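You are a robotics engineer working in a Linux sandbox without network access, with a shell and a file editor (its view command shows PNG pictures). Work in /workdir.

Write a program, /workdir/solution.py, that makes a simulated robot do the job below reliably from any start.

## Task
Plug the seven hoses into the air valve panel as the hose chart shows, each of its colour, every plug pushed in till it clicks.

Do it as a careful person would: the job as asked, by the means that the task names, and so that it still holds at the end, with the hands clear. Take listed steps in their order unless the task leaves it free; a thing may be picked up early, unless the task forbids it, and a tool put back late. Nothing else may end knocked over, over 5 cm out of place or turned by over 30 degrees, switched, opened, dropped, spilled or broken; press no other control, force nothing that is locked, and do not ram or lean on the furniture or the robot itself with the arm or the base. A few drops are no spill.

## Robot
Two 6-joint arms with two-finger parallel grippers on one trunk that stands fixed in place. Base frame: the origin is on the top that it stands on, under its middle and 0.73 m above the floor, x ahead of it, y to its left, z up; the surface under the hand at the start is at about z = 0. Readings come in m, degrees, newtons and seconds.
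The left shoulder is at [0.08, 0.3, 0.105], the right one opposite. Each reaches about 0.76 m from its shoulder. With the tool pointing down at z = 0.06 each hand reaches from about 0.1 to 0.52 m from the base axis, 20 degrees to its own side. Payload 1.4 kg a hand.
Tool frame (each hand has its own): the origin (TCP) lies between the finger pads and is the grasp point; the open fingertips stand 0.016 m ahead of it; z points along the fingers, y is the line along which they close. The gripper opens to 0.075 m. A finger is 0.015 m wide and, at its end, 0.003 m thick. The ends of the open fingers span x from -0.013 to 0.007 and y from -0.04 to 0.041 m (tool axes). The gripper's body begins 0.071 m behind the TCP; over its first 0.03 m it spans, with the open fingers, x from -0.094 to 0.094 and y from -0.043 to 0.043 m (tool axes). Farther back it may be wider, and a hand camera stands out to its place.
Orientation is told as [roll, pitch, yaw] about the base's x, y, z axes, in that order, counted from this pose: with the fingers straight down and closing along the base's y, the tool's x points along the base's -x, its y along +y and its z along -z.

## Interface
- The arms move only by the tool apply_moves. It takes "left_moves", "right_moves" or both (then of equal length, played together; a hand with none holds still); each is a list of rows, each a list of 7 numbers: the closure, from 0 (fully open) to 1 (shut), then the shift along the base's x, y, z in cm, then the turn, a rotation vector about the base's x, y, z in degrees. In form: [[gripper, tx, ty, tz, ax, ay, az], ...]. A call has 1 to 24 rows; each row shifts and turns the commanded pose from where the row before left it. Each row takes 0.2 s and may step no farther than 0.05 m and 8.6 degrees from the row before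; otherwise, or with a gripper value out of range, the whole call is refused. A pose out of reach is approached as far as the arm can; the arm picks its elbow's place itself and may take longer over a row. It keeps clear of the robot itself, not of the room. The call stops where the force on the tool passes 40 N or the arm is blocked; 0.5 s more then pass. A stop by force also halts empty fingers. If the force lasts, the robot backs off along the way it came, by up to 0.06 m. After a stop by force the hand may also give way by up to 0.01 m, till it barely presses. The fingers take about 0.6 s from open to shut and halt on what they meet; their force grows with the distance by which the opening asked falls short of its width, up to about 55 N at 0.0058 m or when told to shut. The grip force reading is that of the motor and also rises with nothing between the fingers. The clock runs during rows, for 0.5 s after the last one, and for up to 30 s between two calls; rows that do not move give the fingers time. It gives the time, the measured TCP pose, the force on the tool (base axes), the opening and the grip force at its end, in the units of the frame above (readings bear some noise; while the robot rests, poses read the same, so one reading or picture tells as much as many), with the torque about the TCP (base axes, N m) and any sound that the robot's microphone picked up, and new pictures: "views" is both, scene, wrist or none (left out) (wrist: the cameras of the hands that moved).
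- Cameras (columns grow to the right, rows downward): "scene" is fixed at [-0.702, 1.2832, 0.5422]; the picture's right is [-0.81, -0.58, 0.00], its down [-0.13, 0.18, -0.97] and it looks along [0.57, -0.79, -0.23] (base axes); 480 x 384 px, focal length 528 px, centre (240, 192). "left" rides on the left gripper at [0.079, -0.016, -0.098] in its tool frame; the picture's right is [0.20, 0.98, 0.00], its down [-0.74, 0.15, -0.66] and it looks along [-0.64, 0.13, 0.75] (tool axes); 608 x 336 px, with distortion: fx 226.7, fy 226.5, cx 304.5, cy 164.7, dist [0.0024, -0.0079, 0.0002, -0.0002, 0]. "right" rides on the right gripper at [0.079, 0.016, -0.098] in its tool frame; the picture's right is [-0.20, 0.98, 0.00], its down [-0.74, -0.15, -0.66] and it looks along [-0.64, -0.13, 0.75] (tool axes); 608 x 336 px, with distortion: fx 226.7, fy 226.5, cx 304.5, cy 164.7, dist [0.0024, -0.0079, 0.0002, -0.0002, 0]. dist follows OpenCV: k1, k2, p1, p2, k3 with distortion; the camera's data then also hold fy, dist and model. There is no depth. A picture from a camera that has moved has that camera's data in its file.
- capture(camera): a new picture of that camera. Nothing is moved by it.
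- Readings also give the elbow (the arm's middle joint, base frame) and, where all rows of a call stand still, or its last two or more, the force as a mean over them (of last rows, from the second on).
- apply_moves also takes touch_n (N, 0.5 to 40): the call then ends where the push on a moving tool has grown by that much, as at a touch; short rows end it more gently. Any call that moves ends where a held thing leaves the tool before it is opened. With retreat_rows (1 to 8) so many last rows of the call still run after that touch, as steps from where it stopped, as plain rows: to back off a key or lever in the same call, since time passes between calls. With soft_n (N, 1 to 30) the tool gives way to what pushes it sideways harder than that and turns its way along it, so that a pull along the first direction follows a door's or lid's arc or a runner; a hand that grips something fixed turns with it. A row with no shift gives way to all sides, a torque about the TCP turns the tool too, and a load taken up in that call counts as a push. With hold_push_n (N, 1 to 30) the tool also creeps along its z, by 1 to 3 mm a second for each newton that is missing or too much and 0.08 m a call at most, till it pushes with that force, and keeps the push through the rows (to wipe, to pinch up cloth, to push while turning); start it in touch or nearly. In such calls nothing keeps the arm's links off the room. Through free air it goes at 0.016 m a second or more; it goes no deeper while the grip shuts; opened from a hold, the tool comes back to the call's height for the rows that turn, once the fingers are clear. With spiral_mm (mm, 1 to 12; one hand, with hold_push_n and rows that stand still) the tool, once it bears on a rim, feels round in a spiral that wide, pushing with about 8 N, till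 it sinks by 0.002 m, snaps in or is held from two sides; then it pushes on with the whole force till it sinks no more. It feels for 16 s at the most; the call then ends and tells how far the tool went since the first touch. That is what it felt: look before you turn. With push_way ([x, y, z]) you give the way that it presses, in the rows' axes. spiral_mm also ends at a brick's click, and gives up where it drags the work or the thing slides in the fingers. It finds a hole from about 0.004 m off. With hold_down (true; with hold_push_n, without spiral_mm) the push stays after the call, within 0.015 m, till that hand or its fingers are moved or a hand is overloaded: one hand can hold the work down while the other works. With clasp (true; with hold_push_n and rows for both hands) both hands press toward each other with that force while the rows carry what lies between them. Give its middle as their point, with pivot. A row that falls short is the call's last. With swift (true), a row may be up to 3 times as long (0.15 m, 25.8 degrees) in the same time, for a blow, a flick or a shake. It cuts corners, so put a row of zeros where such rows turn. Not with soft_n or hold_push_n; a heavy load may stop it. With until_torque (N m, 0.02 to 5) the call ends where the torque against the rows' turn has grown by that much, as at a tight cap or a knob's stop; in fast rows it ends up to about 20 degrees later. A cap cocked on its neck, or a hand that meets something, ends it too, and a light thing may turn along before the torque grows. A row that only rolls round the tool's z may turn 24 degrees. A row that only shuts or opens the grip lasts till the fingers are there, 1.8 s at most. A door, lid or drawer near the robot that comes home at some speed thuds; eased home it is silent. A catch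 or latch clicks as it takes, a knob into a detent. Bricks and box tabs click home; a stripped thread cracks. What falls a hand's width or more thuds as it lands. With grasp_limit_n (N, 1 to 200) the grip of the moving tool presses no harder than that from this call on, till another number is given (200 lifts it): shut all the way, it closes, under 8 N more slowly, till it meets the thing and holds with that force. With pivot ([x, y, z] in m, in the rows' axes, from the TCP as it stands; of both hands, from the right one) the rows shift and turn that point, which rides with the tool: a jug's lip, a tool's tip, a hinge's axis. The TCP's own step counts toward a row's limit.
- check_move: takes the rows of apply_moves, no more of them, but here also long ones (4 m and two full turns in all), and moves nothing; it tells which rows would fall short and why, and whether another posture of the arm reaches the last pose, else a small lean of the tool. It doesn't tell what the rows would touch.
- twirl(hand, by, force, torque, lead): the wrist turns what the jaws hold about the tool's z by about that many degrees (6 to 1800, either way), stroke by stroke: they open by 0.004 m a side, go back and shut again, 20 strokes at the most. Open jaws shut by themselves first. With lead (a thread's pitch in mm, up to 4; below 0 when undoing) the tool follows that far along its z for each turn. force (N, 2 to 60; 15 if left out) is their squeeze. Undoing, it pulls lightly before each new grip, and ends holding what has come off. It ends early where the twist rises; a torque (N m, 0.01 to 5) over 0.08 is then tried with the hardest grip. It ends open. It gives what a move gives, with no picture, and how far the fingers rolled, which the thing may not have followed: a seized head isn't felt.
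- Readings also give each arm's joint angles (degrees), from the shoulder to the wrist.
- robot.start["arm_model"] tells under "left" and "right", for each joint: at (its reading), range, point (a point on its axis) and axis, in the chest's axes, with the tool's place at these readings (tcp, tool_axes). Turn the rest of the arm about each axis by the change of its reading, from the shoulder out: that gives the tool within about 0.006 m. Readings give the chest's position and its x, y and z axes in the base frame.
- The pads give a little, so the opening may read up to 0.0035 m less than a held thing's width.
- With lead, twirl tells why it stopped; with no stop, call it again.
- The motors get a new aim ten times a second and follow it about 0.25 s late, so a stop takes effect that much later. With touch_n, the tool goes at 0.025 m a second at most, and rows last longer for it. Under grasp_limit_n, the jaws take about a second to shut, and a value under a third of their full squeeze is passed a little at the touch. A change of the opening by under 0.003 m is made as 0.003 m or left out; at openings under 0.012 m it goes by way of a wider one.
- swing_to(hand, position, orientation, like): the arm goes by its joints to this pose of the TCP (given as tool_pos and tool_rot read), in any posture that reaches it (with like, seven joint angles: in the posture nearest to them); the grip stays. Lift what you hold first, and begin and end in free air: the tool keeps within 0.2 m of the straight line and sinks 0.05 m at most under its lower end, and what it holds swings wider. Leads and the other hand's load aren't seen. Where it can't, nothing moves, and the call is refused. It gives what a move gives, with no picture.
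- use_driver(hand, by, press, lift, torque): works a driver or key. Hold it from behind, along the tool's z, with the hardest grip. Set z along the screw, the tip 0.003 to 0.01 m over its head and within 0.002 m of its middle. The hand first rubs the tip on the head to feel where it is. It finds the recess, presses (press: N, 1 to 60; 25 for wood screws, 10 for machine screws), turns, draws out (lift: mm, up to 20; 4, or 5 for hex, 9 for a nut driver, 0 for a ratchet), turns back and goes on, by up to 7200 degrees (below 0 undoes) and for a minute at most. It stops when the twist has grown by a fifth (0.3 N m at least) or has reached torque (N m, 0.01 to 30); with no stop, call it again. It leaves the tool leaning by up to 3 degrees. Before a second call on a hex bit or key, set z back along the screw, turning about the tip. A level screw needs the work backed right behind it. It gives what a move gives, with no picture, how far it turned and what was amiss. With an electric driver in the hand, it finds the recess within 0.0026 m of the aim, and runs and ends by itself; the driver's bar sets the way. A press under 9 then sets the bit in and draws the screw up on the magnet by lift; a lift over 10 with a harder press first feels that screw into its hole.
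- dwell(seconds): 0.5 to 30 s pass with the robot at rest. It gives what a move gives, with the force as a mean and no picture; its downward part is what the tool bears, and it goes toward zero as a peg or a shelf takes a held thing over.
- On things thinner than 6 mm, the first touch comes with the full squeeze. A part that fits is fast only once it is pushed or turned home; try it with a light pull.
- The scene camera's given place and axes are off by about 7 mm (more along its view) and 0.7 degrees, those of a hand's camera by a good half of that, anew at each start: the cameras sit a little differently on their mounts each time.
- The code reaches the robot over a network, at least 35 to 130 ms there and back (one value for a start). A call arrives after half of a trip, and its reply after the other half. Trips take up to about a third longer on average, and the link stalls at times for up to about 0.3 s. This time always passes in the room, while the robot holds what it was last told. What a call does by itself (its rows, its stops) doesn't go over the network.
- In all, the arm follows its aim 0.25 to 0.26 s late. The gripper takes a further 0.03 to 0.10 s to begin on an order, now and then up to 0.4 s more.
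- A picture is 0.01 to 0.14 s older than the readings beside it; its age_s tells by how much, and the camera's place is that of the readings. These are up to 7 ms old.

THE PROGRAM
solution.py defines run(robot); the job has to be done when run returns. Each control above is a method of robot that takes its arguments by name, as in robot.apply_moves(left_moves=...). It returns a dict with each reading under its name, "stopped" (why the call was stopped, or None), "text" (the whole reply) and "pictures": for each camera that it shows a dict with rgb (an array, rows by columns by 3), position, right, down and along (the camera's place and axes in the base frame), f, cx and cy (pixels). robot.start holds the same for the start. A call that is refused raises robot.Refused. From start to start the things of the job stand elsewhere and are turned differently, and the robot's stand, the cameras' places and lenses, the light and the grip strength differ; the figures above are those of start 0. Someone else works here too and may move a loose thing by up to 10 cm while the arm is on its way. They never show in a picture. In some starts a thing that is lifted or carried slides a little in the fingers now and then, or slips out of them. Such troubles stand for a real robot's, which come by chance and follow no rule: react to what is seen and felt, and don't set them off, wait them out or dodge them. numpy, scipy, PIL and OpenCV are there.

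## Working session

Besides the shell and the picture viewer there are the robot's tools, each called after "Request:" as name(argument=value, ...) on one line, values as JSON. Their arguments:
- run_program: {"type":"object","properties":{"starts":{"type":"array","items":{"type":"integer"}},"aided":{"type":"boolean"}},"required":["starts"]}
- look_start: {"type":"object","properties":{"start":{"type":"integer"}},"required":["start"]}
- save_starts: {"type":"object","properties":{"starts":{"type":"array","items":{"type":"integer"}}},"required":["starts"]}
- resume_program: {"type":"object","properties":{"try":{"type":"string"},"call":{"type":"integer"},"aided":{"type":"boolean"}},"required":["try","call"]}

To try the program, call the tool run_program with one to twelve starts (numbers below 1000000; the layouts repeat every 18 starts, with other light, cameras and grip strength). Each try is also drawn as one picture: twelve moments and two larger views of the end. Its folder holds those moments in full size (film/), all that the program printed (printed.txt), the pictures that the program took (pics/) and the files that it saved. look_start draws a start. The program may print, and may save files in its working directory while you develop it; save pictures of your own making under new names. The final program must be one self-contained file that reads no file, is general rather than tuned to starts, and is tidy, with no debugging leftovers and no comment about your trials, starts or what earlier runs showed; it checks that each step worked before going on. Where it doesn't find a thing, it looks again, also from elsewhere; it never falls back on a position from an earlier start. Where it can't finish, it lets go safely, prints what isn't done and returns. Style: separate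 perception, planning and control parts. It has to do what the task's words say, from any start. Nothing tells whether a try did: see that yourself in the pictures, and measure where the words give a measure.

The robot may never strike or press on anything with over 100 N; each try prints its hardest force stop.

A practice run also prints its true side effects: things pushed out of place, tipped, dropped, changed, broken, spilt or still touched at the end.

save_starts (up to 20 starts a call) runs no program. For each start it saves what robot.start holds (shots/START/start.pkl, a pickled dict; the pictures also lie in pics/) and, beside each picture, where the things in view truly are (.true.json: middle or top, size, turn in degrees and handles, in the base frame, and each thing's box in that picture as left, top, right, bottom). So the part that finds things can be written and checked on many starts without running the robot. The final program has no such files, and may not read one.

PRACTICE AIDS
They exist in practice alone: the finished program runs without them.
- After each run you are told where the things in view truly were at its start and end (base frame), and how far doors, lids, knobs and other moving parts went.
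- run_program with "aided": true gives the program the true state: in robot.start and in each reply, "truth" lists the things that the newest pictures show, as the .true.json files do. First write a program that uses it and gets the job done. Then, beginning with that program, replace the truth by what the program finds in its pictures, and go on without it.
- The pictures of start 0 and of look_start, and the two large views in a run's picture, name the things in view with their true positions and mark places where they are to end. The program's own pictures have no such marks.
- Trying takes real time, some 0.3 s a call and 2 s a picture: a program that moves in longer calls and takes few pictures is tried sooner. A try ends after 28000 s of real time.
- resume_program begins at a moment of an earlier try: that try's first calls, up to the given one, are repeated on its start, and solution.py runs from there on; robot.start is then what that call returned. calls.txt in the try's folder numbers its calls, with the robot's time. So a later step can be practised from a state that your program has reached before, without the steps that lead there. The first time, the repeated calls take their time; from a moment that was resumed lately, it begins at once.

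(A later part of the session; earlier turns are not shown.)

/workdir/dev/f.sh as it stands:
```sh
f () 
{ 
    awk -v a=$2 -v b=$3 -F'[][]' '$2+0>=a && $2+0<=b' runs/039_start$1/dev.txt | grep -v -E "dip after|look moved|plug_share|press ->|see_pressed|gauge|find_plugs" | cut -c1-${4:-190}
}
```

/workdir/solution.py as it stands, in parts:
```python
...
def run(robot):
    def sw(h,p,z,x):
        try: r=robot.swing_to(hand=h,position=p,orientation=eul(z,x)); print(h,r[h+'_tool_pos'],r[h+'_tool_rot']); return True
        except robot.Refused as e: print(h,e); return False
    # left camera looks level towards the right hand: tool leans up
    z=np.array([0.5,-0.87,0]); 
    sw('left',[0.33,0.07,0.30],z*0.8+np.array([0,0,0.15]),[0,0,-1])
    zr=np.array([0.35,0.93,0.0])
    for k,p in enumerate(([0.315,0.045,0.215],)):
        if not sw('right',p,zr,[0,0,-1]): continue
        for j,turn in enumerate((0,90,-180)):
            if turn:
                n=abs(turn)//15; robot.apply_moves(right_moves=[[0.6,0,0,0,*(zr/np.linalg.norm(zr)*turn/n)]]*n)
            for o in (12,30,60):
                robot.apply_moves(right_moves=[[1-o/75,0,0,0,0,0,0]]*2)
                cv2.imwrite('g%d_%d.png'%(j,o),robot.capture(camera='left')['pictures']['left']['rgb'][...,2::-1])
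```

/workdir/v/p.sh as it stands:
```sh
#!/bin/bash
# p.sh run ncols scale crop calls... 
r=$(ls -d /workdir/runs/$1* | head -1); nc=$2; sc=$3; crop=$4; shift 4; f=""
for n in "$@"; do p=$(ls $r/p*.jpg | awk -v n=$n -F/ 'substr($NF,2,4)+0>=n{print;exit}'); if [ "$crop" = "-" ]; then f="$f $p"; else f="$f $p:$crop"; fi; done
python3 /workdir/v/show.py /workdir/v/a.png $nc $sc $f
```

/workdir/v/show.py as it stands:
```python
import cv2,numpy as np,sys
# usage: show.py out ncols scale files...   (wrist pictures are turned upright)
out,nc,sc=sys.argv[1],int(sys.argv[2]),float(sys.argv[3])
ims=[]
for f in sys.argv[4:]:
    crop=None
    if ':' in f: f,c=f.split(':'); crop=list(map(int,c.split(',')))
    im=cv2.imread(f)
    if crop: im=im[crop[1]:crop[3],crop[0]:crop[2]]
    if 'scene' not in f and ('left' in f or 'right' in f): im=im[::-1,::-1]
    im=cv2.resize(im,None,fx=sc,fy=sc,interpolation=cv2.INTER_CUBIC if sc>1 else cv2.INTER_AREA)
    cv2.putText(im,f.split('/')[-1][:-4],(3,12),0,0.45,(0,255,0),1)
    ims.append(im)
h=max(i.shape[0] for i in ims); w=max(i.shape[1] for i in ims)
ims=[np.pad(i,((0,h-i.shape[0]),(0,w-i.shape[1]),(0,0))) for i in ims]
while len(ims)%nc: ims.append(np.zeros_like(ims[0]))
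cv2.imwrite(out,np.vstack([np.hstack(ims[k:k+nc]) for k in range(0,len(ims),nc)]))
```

View /workdir/v/a.png

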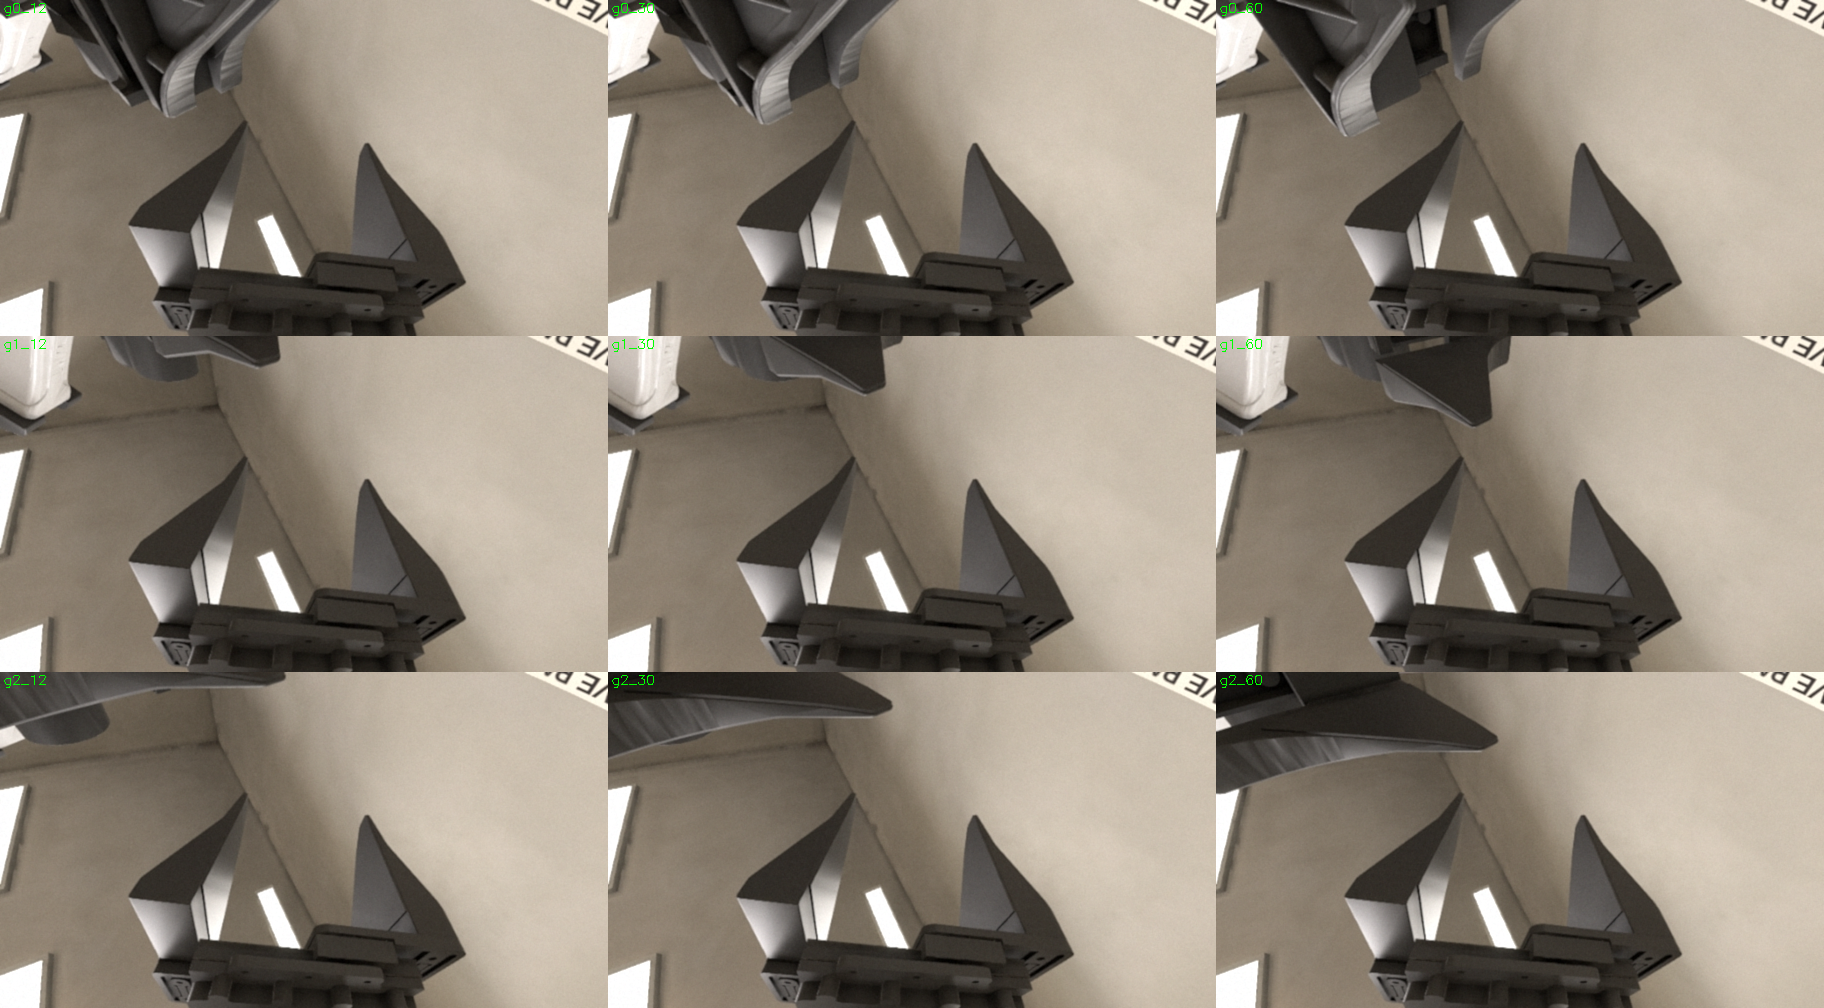

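```bash
cd /workdir && sed -i 's/\[0.315,0.045,0.215\]/[0.345,0.035,0.262]/; s/for o in (12,30,60)/for o in (12,25,44)/' solution.py
```

```text
(no output)
```

Request:
run_program(starts=[1], aided=true)

```text
start 1: the program ran to its end; ended at 2 s after 2 calls; force stops 0; side effects: none; picture: runs/042_start1/film.png
truly, at the start (base frame, m): blue air hose middle [0.2, 0.331, 0.003]; blue hose plug middle [0.194, 0.249, 0.006], turned 169.0 degrees; blue hose plug middle [0.238, 0.259, 0.006], turned 172.0 degrees; blue air hose middle [0.375, -0.291, 0.003]; blue hose plug middle [0.356, -0.21, 0.006], turned 147.0 degrees; yellow air hose middle [0.317, 0.383, 0.003]; yellow hose plug middle [0.322, 0.277, 0.006], turned 163.0 degrees; yellow hose plug middle [0.365, 0.288, 0.006], turned 171.0 degrees; yellow air hose middle [0.421, -0.355, 0.003]; yellow hose plug middle [0.44, -0.25, 0.006], turned 141.0 degrees; yellow hose plug middle [0.482, -0.268, 0.006], turned 116.0 degrees; red air hose middle [0.44, 0.347, 0.003]; red hose plug middle [0.413, 0.26, 0.006], turned 152.0 degrees; red hose plug middle [0.458, 0.258, 0.006], turned 156.0 degrees; red air hose middle [0.544, 0.353, 0.003]; red hose plug middle [0.547, 0.261, 0.006], turned 171.0 degrees
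truly, at the end (base frame, m): blue air hose middle [0.2, 0.331, 0.003]; blue hose plug middle [0.194, 0.249, 0.006], turned 169.0 degrees; blue hose plug middle [0.238, 0.259, 0.006], turned 172.0 degrees; blue air hose middle [0.375, -0.291, 0.003]; blue hose plug middle [0.356, -0.21, 0.006], turned 147.0 degrees; yellow air hose middle [0.317, 0.383, 0.003]; yellow hose plug middle [0.322, 0.277, 0.006], turned 163.0 degrees; yellow hose plug middle [0.365, 0.288, 0.006], turned 171.0 degrees; yellow air hose middle [0.421, -0.355, 0.003]; yellow hose plug middle [0.44, -0.25, 0.006], turned 141.0 degrees; yellow hose plug middle [0.482, -0.268, 0.006], turned 116.0 degrees; red air hose middle [0.44, 0.347, 0.003]; red hose plug middle [0.413, 0.26, 0.006], turned 152.0 degrees; red hose plug middle [0.458, 0.258, 0.006], turned 156.0 degrees; red air hose middle [0.544, 0.353, 0.003]; red hose plug middle [0.547, 0.261, 0.006], turned 171.0 degrees
left [0.3385, 0.0741, 0.2905] [-164.7, -82.3, 106.9]
solution.py:15: UserWarning: Gimbal lock detected. Setting third angle to zero since it is not possible to uniquely determine all angles.
  if not sw('right',p,zr,[0,0,-1]): continue
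right it found no way there; nothing moved
```

```bash
cd /workdir && python3 v/show.py v/a.png 3 1.6 $(for f in runs/042_start1/g*.png; do echo $f:0,0,380,240; done)
```

```text
[ WARN:0@0.007] global loadsave.cpp:275 findDecoder imread_('runs/042_start1/g*.png'): can't open/read file: check file path/integrity
Traceback (most recent call last):
  File "/workdir/v/show.py", line 9, in <module>
    if crop: im=im[crop[1]:crop[3],crop[0]:crop[2]]
                ~~^^^^^^^^^^^^^^^^^^^^^^^^^^^^^^^^^
TypeError: 'NoneType' object is not subscriptable
```

View /workdir/v/a.png

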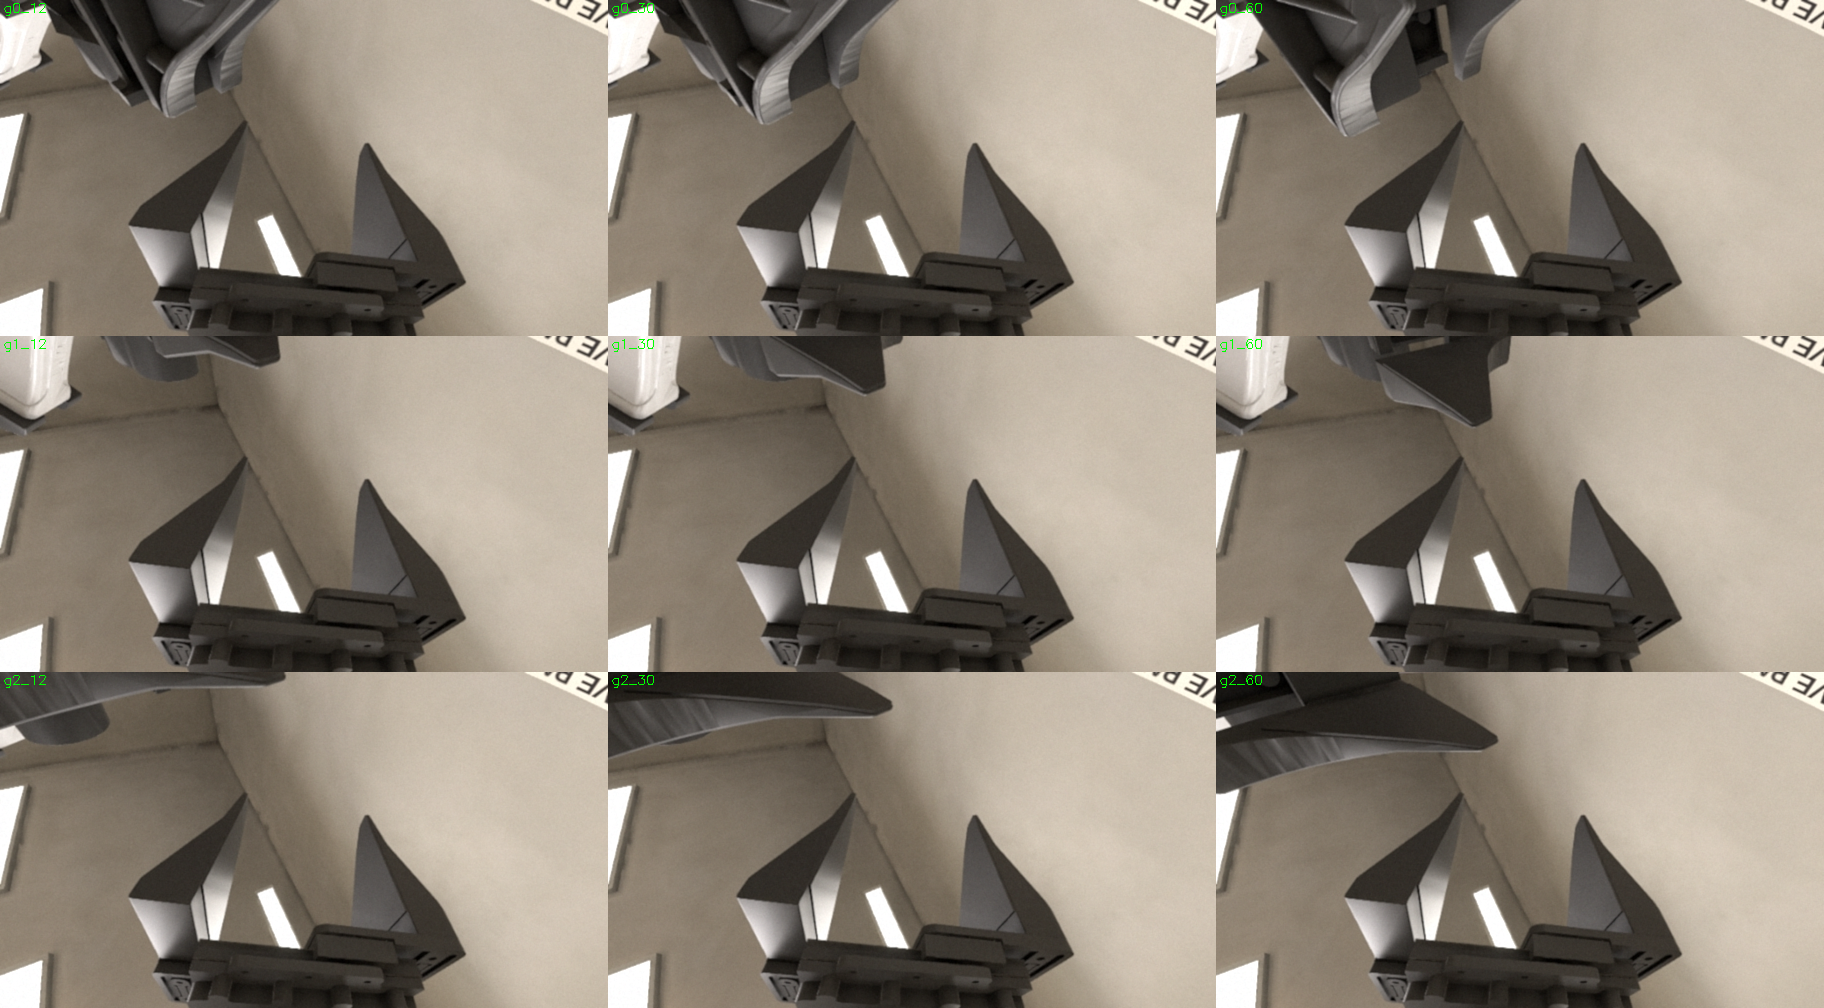

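```bash
cd /workdir && sed -i 's/\[0.345,0.035,0.262\]/[0.315,0.045,0.205]/; s/z\*0.8+np.array(\[0,0,0.15\])/z*0.8+np.array([0,0,-0.28])/; s/\[0.33,0.07,0.30\]/[0.315,0.085,0.305]/; s/(0,90,-180)/(0,35,-70)/' solution.py
```

```text
(no output)
```

Request:
run_program(starts=[1], aided=true)

```text
start 1: the program ran to its end; ended at 18 s after 22 calls; force stops 0; side effects: none; picture: runs/043_start1/film.png
truly, at the start (base frame, m): blue air hose middle [0.2, 0.331, 0.003]; blue hose plug middle [0.194, 0.249, 0.006], turned 169.0 degrees; blue hose plug middle [0.238, 0.259, 0.006], turned 172.0 degrees; blue air hose middle [0.375, -0.291, 0.003]; blue hose plug middle [0.356, -0.21, 0.006], turned 147.0 degrees; yellow air hose middle [0.317, 0.383, 0.003]; yellow hose plug middle [0.322, 0.277, 0.006], turned 163.0 degrees; yellow hose plug middle [0.365, 0.288, 0.006], turned 171.0 degrees; yellow air hose middle [0.421, -0.355, 0.003]; yellow hose plug middle [0.44, -0.25, 0.006], turned 141.0 degrees; yellow hose plug middle [0.482, -0.268, 0.006], turned 116.0 degrees; red air hose middle [0.44, 0.347, 0.003]; red hose plug middle [0.413, 0.26, 0.006], turned 152.0 degrees; red hose plug middle [0.458, 0.258, 0.006], turned 156.0 degrees; red air hose middle [0.544, 0.353, 0.003]; red hose plug middle [0.547, 0.261, 0.006], turned 171.0 degrees
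truly, at the end (base frame, m): blue air hose middle [0.2, 0.331, 0.003]; blue hose plug middle [0.194, 0.249, 0.006], turned 169.0 degrees; blue hose plug middle [0.238, 0.259, 0.006], turned 172.0 degrees; yellow air hose middle [0.317, 0.383, 0.003]; yellow hose plug middle [0.322, 0.277, 0.006], turned 163.0 degrees; yellow hose plug middle [0.365, 0.288, 0.006], turned 171.0 degrees; yellow air hose middle [0.421, -0.355, 0.003]; yellow hose plug middle [0.44, -0.25, 0.006], turned 141.0 degrees; yellow hose plug middle [0.482, -0.268, 0.006], turned 116.0 degrees; red air hose middle [0.44, 0.347, 0.003]; red hose plug middle [0.413, 0.26, 0.006], turned 152.0 degrees; red hose plug middle [0.458, 0.258, 0.006], turned 156.0 degrees; red air hose middle [0.544, 0.353, 0.003]; red hose plug middle [0.547, 0.261, 0.006], turned 171.0 degrees; red hose plug middle [0.59, 0.273, 0.006], turned 174.0 degrees; hose chart middle [0.646, -0.017, 0.133], turned -86.0 degrees
left [0.3138, 0.092, 0.3039] [-3.9, -68.7, -53.9]
solution.py:15: UserWarning: Gimbal lock detected. Setting third angle to zero since it is not possible to uniquely determine all angles.
  if not sw('right',p,zr,[0,0,-1]): continue
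right [0.3192, 0.0426, 0.1881] [30.8, -84.5, 37.2]
```

```bash
cd /workdir && python3 v/show.py v/a.png 3 1.6 $(for f in runs/043_start1/g*.png; do echo $f:0,0,380,240; done)
```

```text
(no output)
```

View /workdir/v/a.png

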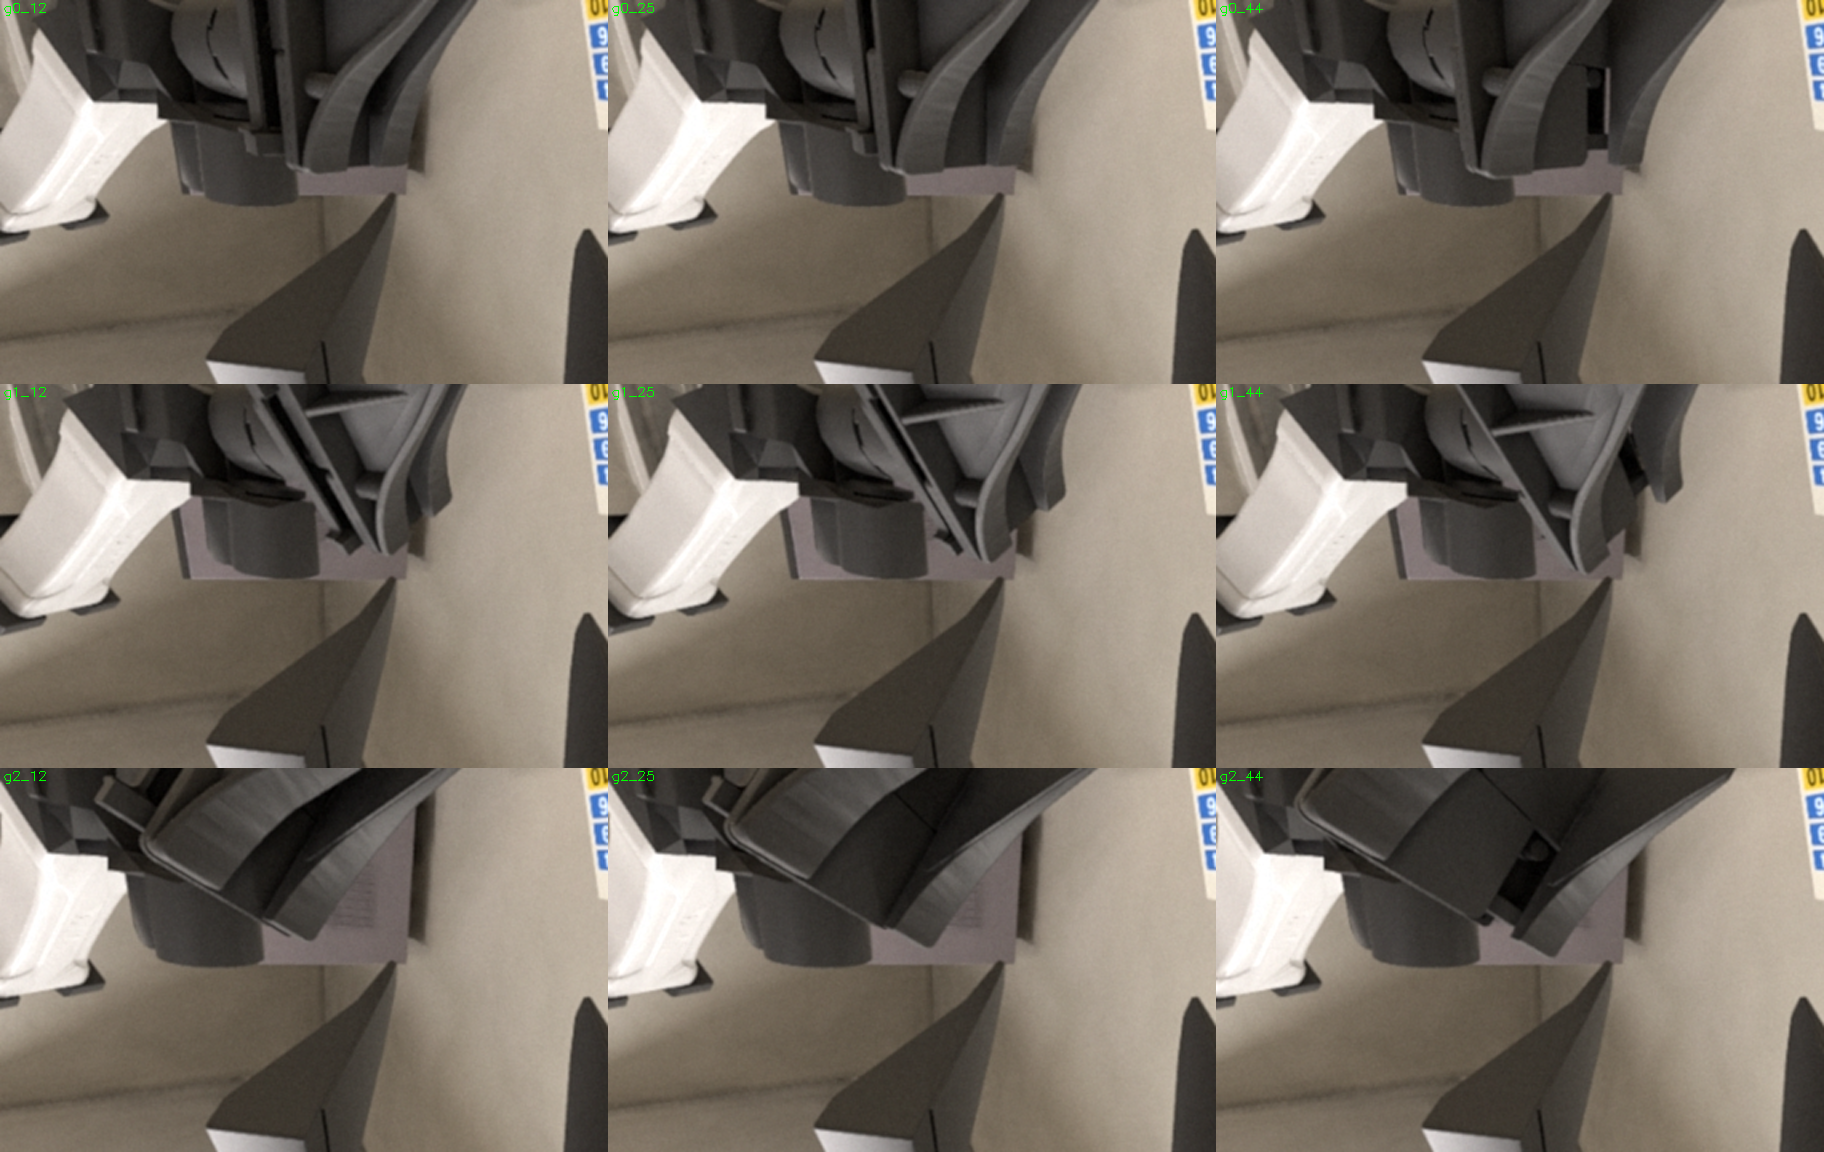

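```bash
cd /workdir && . dev/f.sh; f 103 205 236 | grep -E "take|stand_up|insert|travel"; f 105 225 262 | grep -E "take|stand_up|insert|travel"; ls runs/039_start103/p02[2-4]* runs/039_start105/p02[4-7]*
```

```text
[209]  insert -> True (107.4s)
[210]   travel -> left [380. 485. 110.] h 30 lean 0 F [-0.9 -0.4  0.7] (6.2s)
[212]   travel -> left [476. 540. 110.] h -60 lean 26 F [3.7 1.1 1.1] (5.5s)
[215]   travel -> left [476. 540. 110.] h 120 lean 26 F [ 0.8  0.1 -0.4] (12.5s)
[216]  take left red [440. 520.   9.] ax[ 3.9  8.9 -2.5] sc 0.79 | p[-9.8  0.  14.3] phi 160 along -11.0 | tool [436. 510.  23.] h 66 lean 6 o 30 ol 1 cost 3.8 gap 28 side 2
[217]   travel -> left [436. 510.  68.] h 66 lean 6 F [-4.8 -2.7 -1.9] (6.2s)
[223]  take -> p[-11.5   0.   12.2] phi 161 along -11.9 w 11.8 (25.0s)
[223]  stand_up inner [-61. 100.] sense 1 slope 55 end 90
[224]   travel -> left [304. 293.  80.] h 90 lean 36 F [0.2 0.6 0.7] (14.0s)
[233]  insert 11 [388. 242.  61.] h 88 lean 1 land None curl None
[234]   travel -> left [383. 242.  89.] h 88 lean 1 F [-2.5  0.4 -1.1] (8.0s)
[234]  insert -> True (93.8s)
[236]   travel -> left [428. 339. 110.] h 51 lean 0 F [-4.3 -1.2 -1.8] (11.2s)
[238]   travel -> left [517. 449. 110.] h -24 lean 26 F [ 0.4 -0.5  1.4] (4.8s)
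[240]   travel -> left [517. 449. 110.] h 108 lean 26 F [2.4 1.6 1. ] (8.1s)
[241]  take left red [483. 370.   9.] ax[ 5.4  8.  -2.5] sc 0.75 | p[-9.8  0.  14.3] phi 160 along -11.0 | tool [476. 360.  23.] h 56 lean 6 o 30 ol 1 cost 4.3 gap 19 side 0
[242]   travel -> left [476. 360.  68.] h 56 lean 6 F [-4.9 -1.1 -1.1] (7.0s)
[247]  take -> p[-8.8  0.  13.2] phi 160 along -9.7 w 11.8 (22.6s)
[247]  stand_up inner [-61. 100.] sense 1 slope 55 end 90
[248]   travel -> left [306. 144.  79.] h 91 lean 35 F [1.  0.2 0.6] (14.2s)
[257]  insert 11 [392.  94.  68.] h 74 lean 5 land None curl None
[258]   travel -> left [388.  95.  96.] h 74 lean 5 F [-3.2  1.9 -1. ] (8.9s)
runs/039_start103/p0221_left.jpg
runs/039_start103/p0225_left.jpg
runs/039_start103/p0233_left.jpg
runs/039_start103/p0235_left.jpg
runs/039_start103/p0239_left.jpg
runs/039_start103/p0242_left.jpg
runs/039_start105/p0241_left.jpg
runs/039_start105/p0243_left.jpg
runs/039_start105/p0245_left.jpg
runs/039_start105/p0249_left.jpg
runs/039_start105/p0257_left.jpg
runs/039_start105/p0259_left.jpg
runs/039_start105/p0263_left.jpg
runs/039_start105/p0266_left.jpg
runs/039_start105/p0277_right.jpg
```

```bash
cd /workdir && python3 v/show.py v/a.png 2 1.3 runs/039_start103/p0225_left.jpg runs/039_start103/p0242_left.jpg runs/039_start105/p0249_left.jpg runs/039_start105/p0266_left.jpg
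```

```text
(no output)
```

View /workdir/v/a.png

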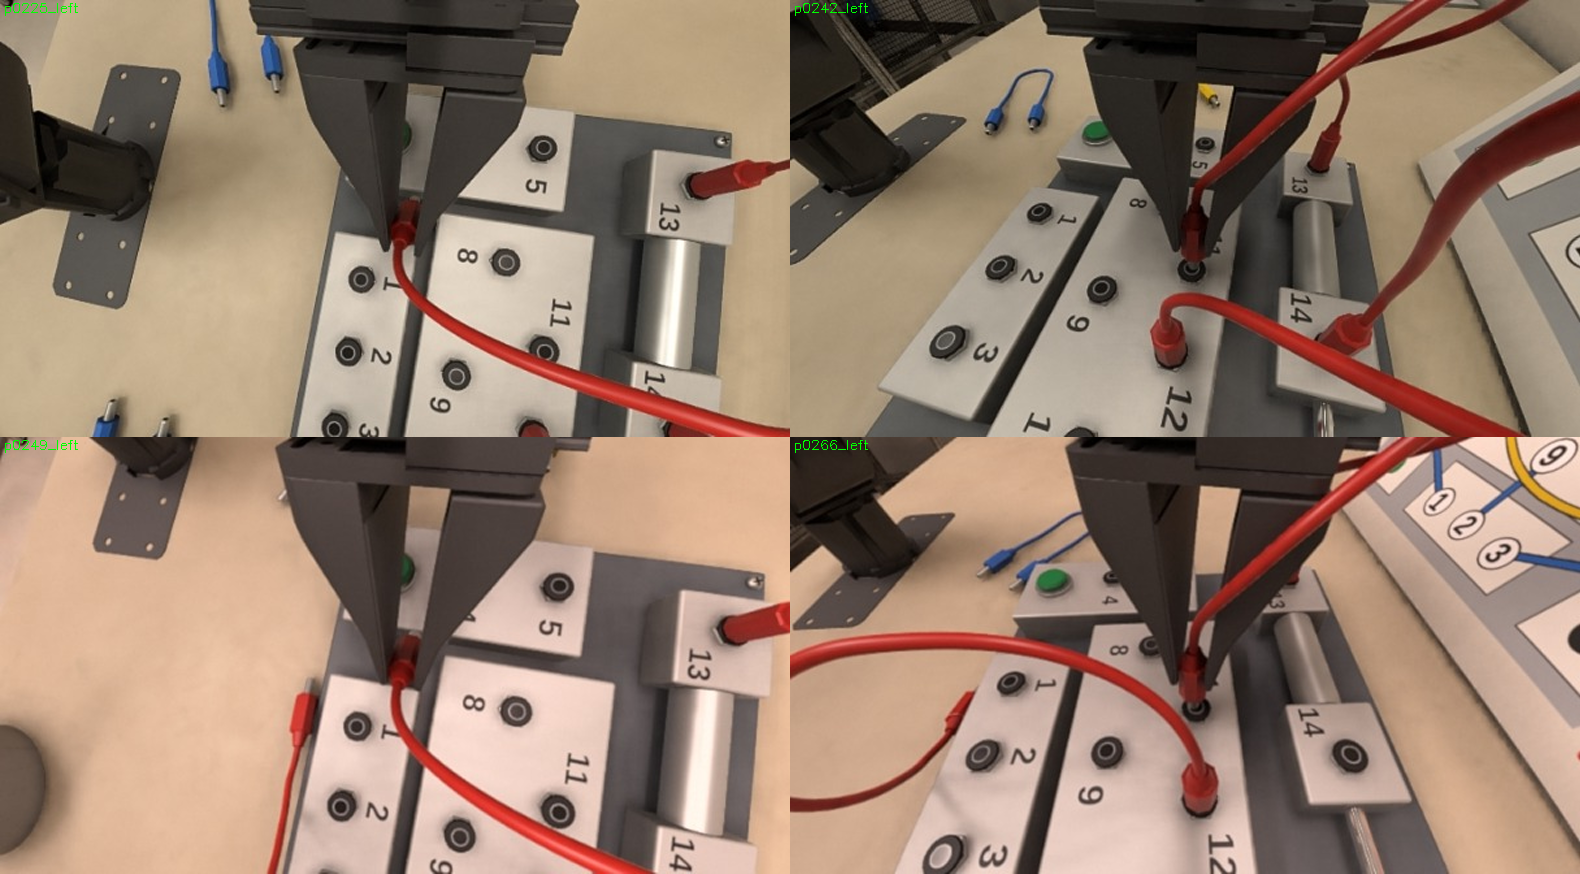

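```bash
cd /workdir && python3 dev/att.py 039 91 106 | cut -c1-250
```

```text
== 039_start91 ['END sim 2304 real 6165 pics 295']
  36 t  82 r12-14 1 l z 6 tilt 90 phi 170 lean 11 side  4 c  7.6 gap -1 |170 W25>80 170 79 I5 79. 79.. OK
  72 t 150 r12-14 2 l z10 tilt 75 phi 170 lean  9 side  7 c  3.8 gap 37 |169 W25>80 169 79 I12 79. 79... OK
 117 t 214 r12-14 U l from 5 phi 70 lean 20 I14 FAIL joints: se is out of reach
 129 t 242 r12-14 2 r z26 tilt 51 phi  10 lean 32 side 12 c  6.8 gap 12 |11 N40>60 11 61 I14 63. 61.. OK
 172 t 313 r11-13 1 l z 6 tilt 90 phi 170 lean 13 side  8 c  4.7 gap -1 |170 W25>80 170 78 I13 78. 78.. OK
 211 t 378 r11-13 2 l z 7 tilt 85 phi  10 lean  5 side  1 c  3.9 gap 20 |10 N40>90 10 92 I11 93. 92... OK
 261 t 455 y5-10 1 l z 7 tilt 90 phi 170 lean 10 side  3 c  3.8 gap -1 |170 W25>80 170 80 I5 79. 79.. OK
 298 t 520 y5-10 2 l z 7 tilt 90 phi 170 lean 11 side  2 c  3.3 gap 14 |170 W25>80 170 81 W70>60 81 59 W40>80 59 83 FAIL plug_in: plug could not be brought upri
 341 t 598 y5-10 2 l z 7 tilt 92 phi 170 lean 12 side  1 c  4.1 gap 35 |170 W25>80 170 78 I10 ? 77. 78.. OK
 385 t 661 y7-8 1 r z 6 tilt 90 phi 170 lean 12 side  6 c 10.8 gap -1 |170 W25>80 170 ? 84 I7 82. 83.. OK
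 427 t 731 y7-8 2 r z13 tilt 94 phi 160 lean 33 side 23 c  8.8 gap  9 |162 W25>70 162 67 I8 ? 68. ? 69.... OK
 471 t 797 b2-9 1 r z 6 tilt 90 phi 170 lean 10 side  2 c  5.5 gap -1 |170 W25>80 170 80 I2 76. 78.... OK
 518 t 868 b2-9 2 l z26 tilt 16 phi  40 lean 51 side 17 c  5.3 gap 11 |46 N55>90 FAIL run: left arm was held up
 539 t 919 b2-9 2 r z59 tilt 24 phi  90 lean 24 side 20 c  4.2 gap  9 |89 I9 ? 89.. 91.. OK
 581 t 993 b1-4 1 r z 6 tilt 91 phi 170 lean 10 side  0 c  5.3 gap -1 |170 W25>80 170 78 I1 77. 77.. OK
 617 t1050 b1-4 2 l z26 tilt 16 phi  40 lean 49 side 17 c  3.8 gap 11 |40 N70>80 40 70 I4 ? 69. ? 70.. OK
 661 t1129 b3-6 1 l z 6 tilt 90 phi 170 lean 12 side  7 c  5.0 gap -1 |170 W25>80 170 72 I3 ? 72. ? 72. 71.. OK
 702 t1189 b3-6 2 r z26 tilt  8 phi  40 lean 54 side  8 c  4.6 gap 12 |39 N70>80 39 72 I6 72. 71.. OK
 751 t1275 b1-4 2 l z53 tilt 50 phi  80 lean 58 side 29 c 17.8 gap-16 |79 I1 ? FAIL measure_held: plug does not sit well in the 
 807 t1410 b1-4  FAIL plug_in: lue plug can be reached
 821 t1444 b1-4 U l from 4 phi 70 lean 20 I1 ? 70.. ? 70 ? 42 replan W70>70 42 ? 68 I1 ? 68. 75.. OK
 873 t1530 b1-4 2 l z 7 tilt 89 phi 160 lean 19 side  2 c  3.9 gap 25 |161 W25>80 161 82 I4 81. 83.. OK
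 912 t1592 y7-8 2 l z27 tilt 49 phi 130 lean 25 side 25 c 14.6 gap  2 FAIL take: fingers did not close on the p
 930 t1632 y7-8  FAIL plug_in: ellow plug can be reached
 947 t1681 y7-8 U r from 7 phi 70 lean 20 I7 68.. 71..... OK
 987 t1745 y7-8 2 r z 7 tilt 89 phi -10 lean 30 side 29 c 22.4 gap -0 FAIL take: fingers did not close on the p
1011 t1796 y7-8 2 r z 7 tilt 88 phi -20 lean 25 side 14 c 33.1 gap 14 FAIL take: fingers did not close on the p
1036 t1838 y7-8  FAIL plug_in: ellow plug can be reached
1043 t1854 y7-8 U r from 7 phi 80 lean 10 I7 78.. 78....... OK
1093 t1924 y7-8 2 r z 7 tilt 91 phi  20 lean 22 side  5 c 11.0 gap  8 |21 N55>70 FAIL measure_held: plug has slipped out
1116 t1969 y7-8 2 l z49 tilt 41 phi  30 lean 20 side  1 c  6.5 gap 19 |31 N55>70 31 FAIL measure_held: plug has slipped out
1151 t2051 y7-8 2 l z27 tilt 33 phi  30 lean 30 side  9 c  7.4 gap 13 |22 W55>70 22 ? 68 I8 ? 68. ? 70.. ? 70 ? 70.. ? 108 FAIL joints: se is out of reach
1220 t2181 y7-8 U r from 7 phi 70 lean 20 I3 FAIL measure_held: plug has slipped out
1239 t2230 y7-8 1 r z10 tilt107 phi 170 lean 28 side  4 c 13.9 gap -1 |171 W25>80 171 75 I3 76. 78.. OK
== 039_start106 ['END sim 1480 real 3986 pics 199']
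  13 t  29 r12-14 1 l z 6 tilt 90 phi   0 lean  3 side  3 c  7.3 gap -1 |1 W25>80 1 87 I13 86. 86.. OK
  52 t  99 r12-14 2 l z 7 tilt 91 phi   0 lean  3 side  3 c  2.9 gap 25 |1 N40>70 1 69 I14 69. 70.. OK
  93 t 170 r12-14 U l from 13 phi 70 lean 20 I12 70. 69.. OK
 120 t 205 r11-13 1 l z 6 tilt 90 phi   0 lean 11 side 11 c  5.1 gap -1 |0 W25>80 0 82 I13 82. 81.. OK
 155 t 259 r11-13 2 l z10 tilt 73 phi 140 lean 35 side 29 c 17.6 gap -2 |144 N55>80 144 79 I11 78. ? 78. OK
 205 t 342 y5-10 1 l z 6 tilt 90 phi   0 lean  3 side  3 c  3.8 gap -1 |1 W25>80 1 84 I5 84. 83.. OK
 243 t 404 y5-10 2 l z 7 tilt 89 phi   0 lean  1 side  1 c  3.4 gap 23 |0 W25>80 0 85 I10 85. 85.. OK
 282 t 467 y7-8 1 l z 7 tilt 90 phi   0 lean  6 side  6 c  5.3 gap -1 |0 W25>80 0 81 I7 81. 82.. OK
 316 t 524 y7-8 2 l z 7 tilt 92 phi   0 lean  3 side  2 c  5.2 gap 21 |1 N25>80 1 83 N70>70 82 69 I8 69. 70. OK
 362 t 595 b2-9 1 l z 6 tilt 90 phi   0 lean  4 side  4 c 17.7 gap -1 |1 W25>80 1 81 I2 80. 81. OK
 395 t 654 b2-9  FAIL plug_in: lue plug can be reached
 405 t 677 b2-9 U l from 2 phi 80 lean 10 I2 81. 81. OK
 431 t 716 b2-9  FAIL plug_in: lue plug can be reached
 436 t 728 b2-9 U l from 2 phi 70 lean 20 I2 69. 69.. OK
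 461 t 771 b2-9  FAIL plug_in: lue plug can be reached
 467 t 785 b2-9 U l from 2 phi 70 lean 20 I2 70. ? 70. OK
 491 t 821 b2-9  FAIL plug_in: lue plug can be reached
 498 t 838 b2-9 U l from 2 phi 70 lean 20 I2 68. 69.. OK
 526 t 883 b2-9 2 r z 7 tilt 90 phi -30 lean 31 side  7 c 33.0 gap 28 |-31 FAIL plug_in: plug could not be brought upri
 545 t 923 b2-9 2 r z 7 tilt 89 phi -30 lean 32 side  7 c 32.3 gap 25 |-30 FAIL plug_in: plug could not be brought upri
 562 t 952 b2-9 2 r z 7 tilt 91 phi -30 lean 43 side 33 c 35.1 gap 25 |-30 FAIL plug_in: plug could not be brought upri
 586 t 998 b2-9 U l from 2 phi 80 lean 10 I2 ? 80. 78. OK
 613 t1048 b2-9 2 l z32 tilt 45 phi  40 lean 10 side  8 c  6.2 gap 10 |42 N70>70 42 73 I9 72. 70. OK
 653 t1112 b1-4 1 l z 6 tilt 89 phi   0 lean  1 side  1 c 17.3 gap -1 |0 W25>80 0 86 I1 86. 86.. OK
 691 t1174 b1-4 2 l z30 tilt 36 phi 110 lean 46 side 34 c  8.5 gap 10 |110 W70>80 ? 110 84 I4 85. 84.. OK
 739 t1264 b3-6 1 l z 6 tilt 90 phi   0 lean  3 side  3 c  5.3 gap -1 FAIL take: blue plug is no longer where i
 744 t1276 b3-6 1 l z 7 tilt 92 phi   0 lean  2 side  1 c  6.5 gap -1 |1 W25>90 1 91 I3 89. 90.. OK
 782 t1338 b3-6  FAIL plug_in: lue plug can be reached
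 788 t1352 b3-6 U l from 3 phi 80 lean 10 I6 79. 80.. OK
 816 t1397 b3-6 2 l z 9 tilt 77 phi  20 lean 17 side 16 c  3.6 gap 11 |19 W40>80 19 84 I3 84. 83. OK
```

```bash
cd /workdir && v/p.sh 039_start91 3 1.0 - 528 531 624 627 629 633 641 712 717 721 730 753
```

```text
(no output)
```

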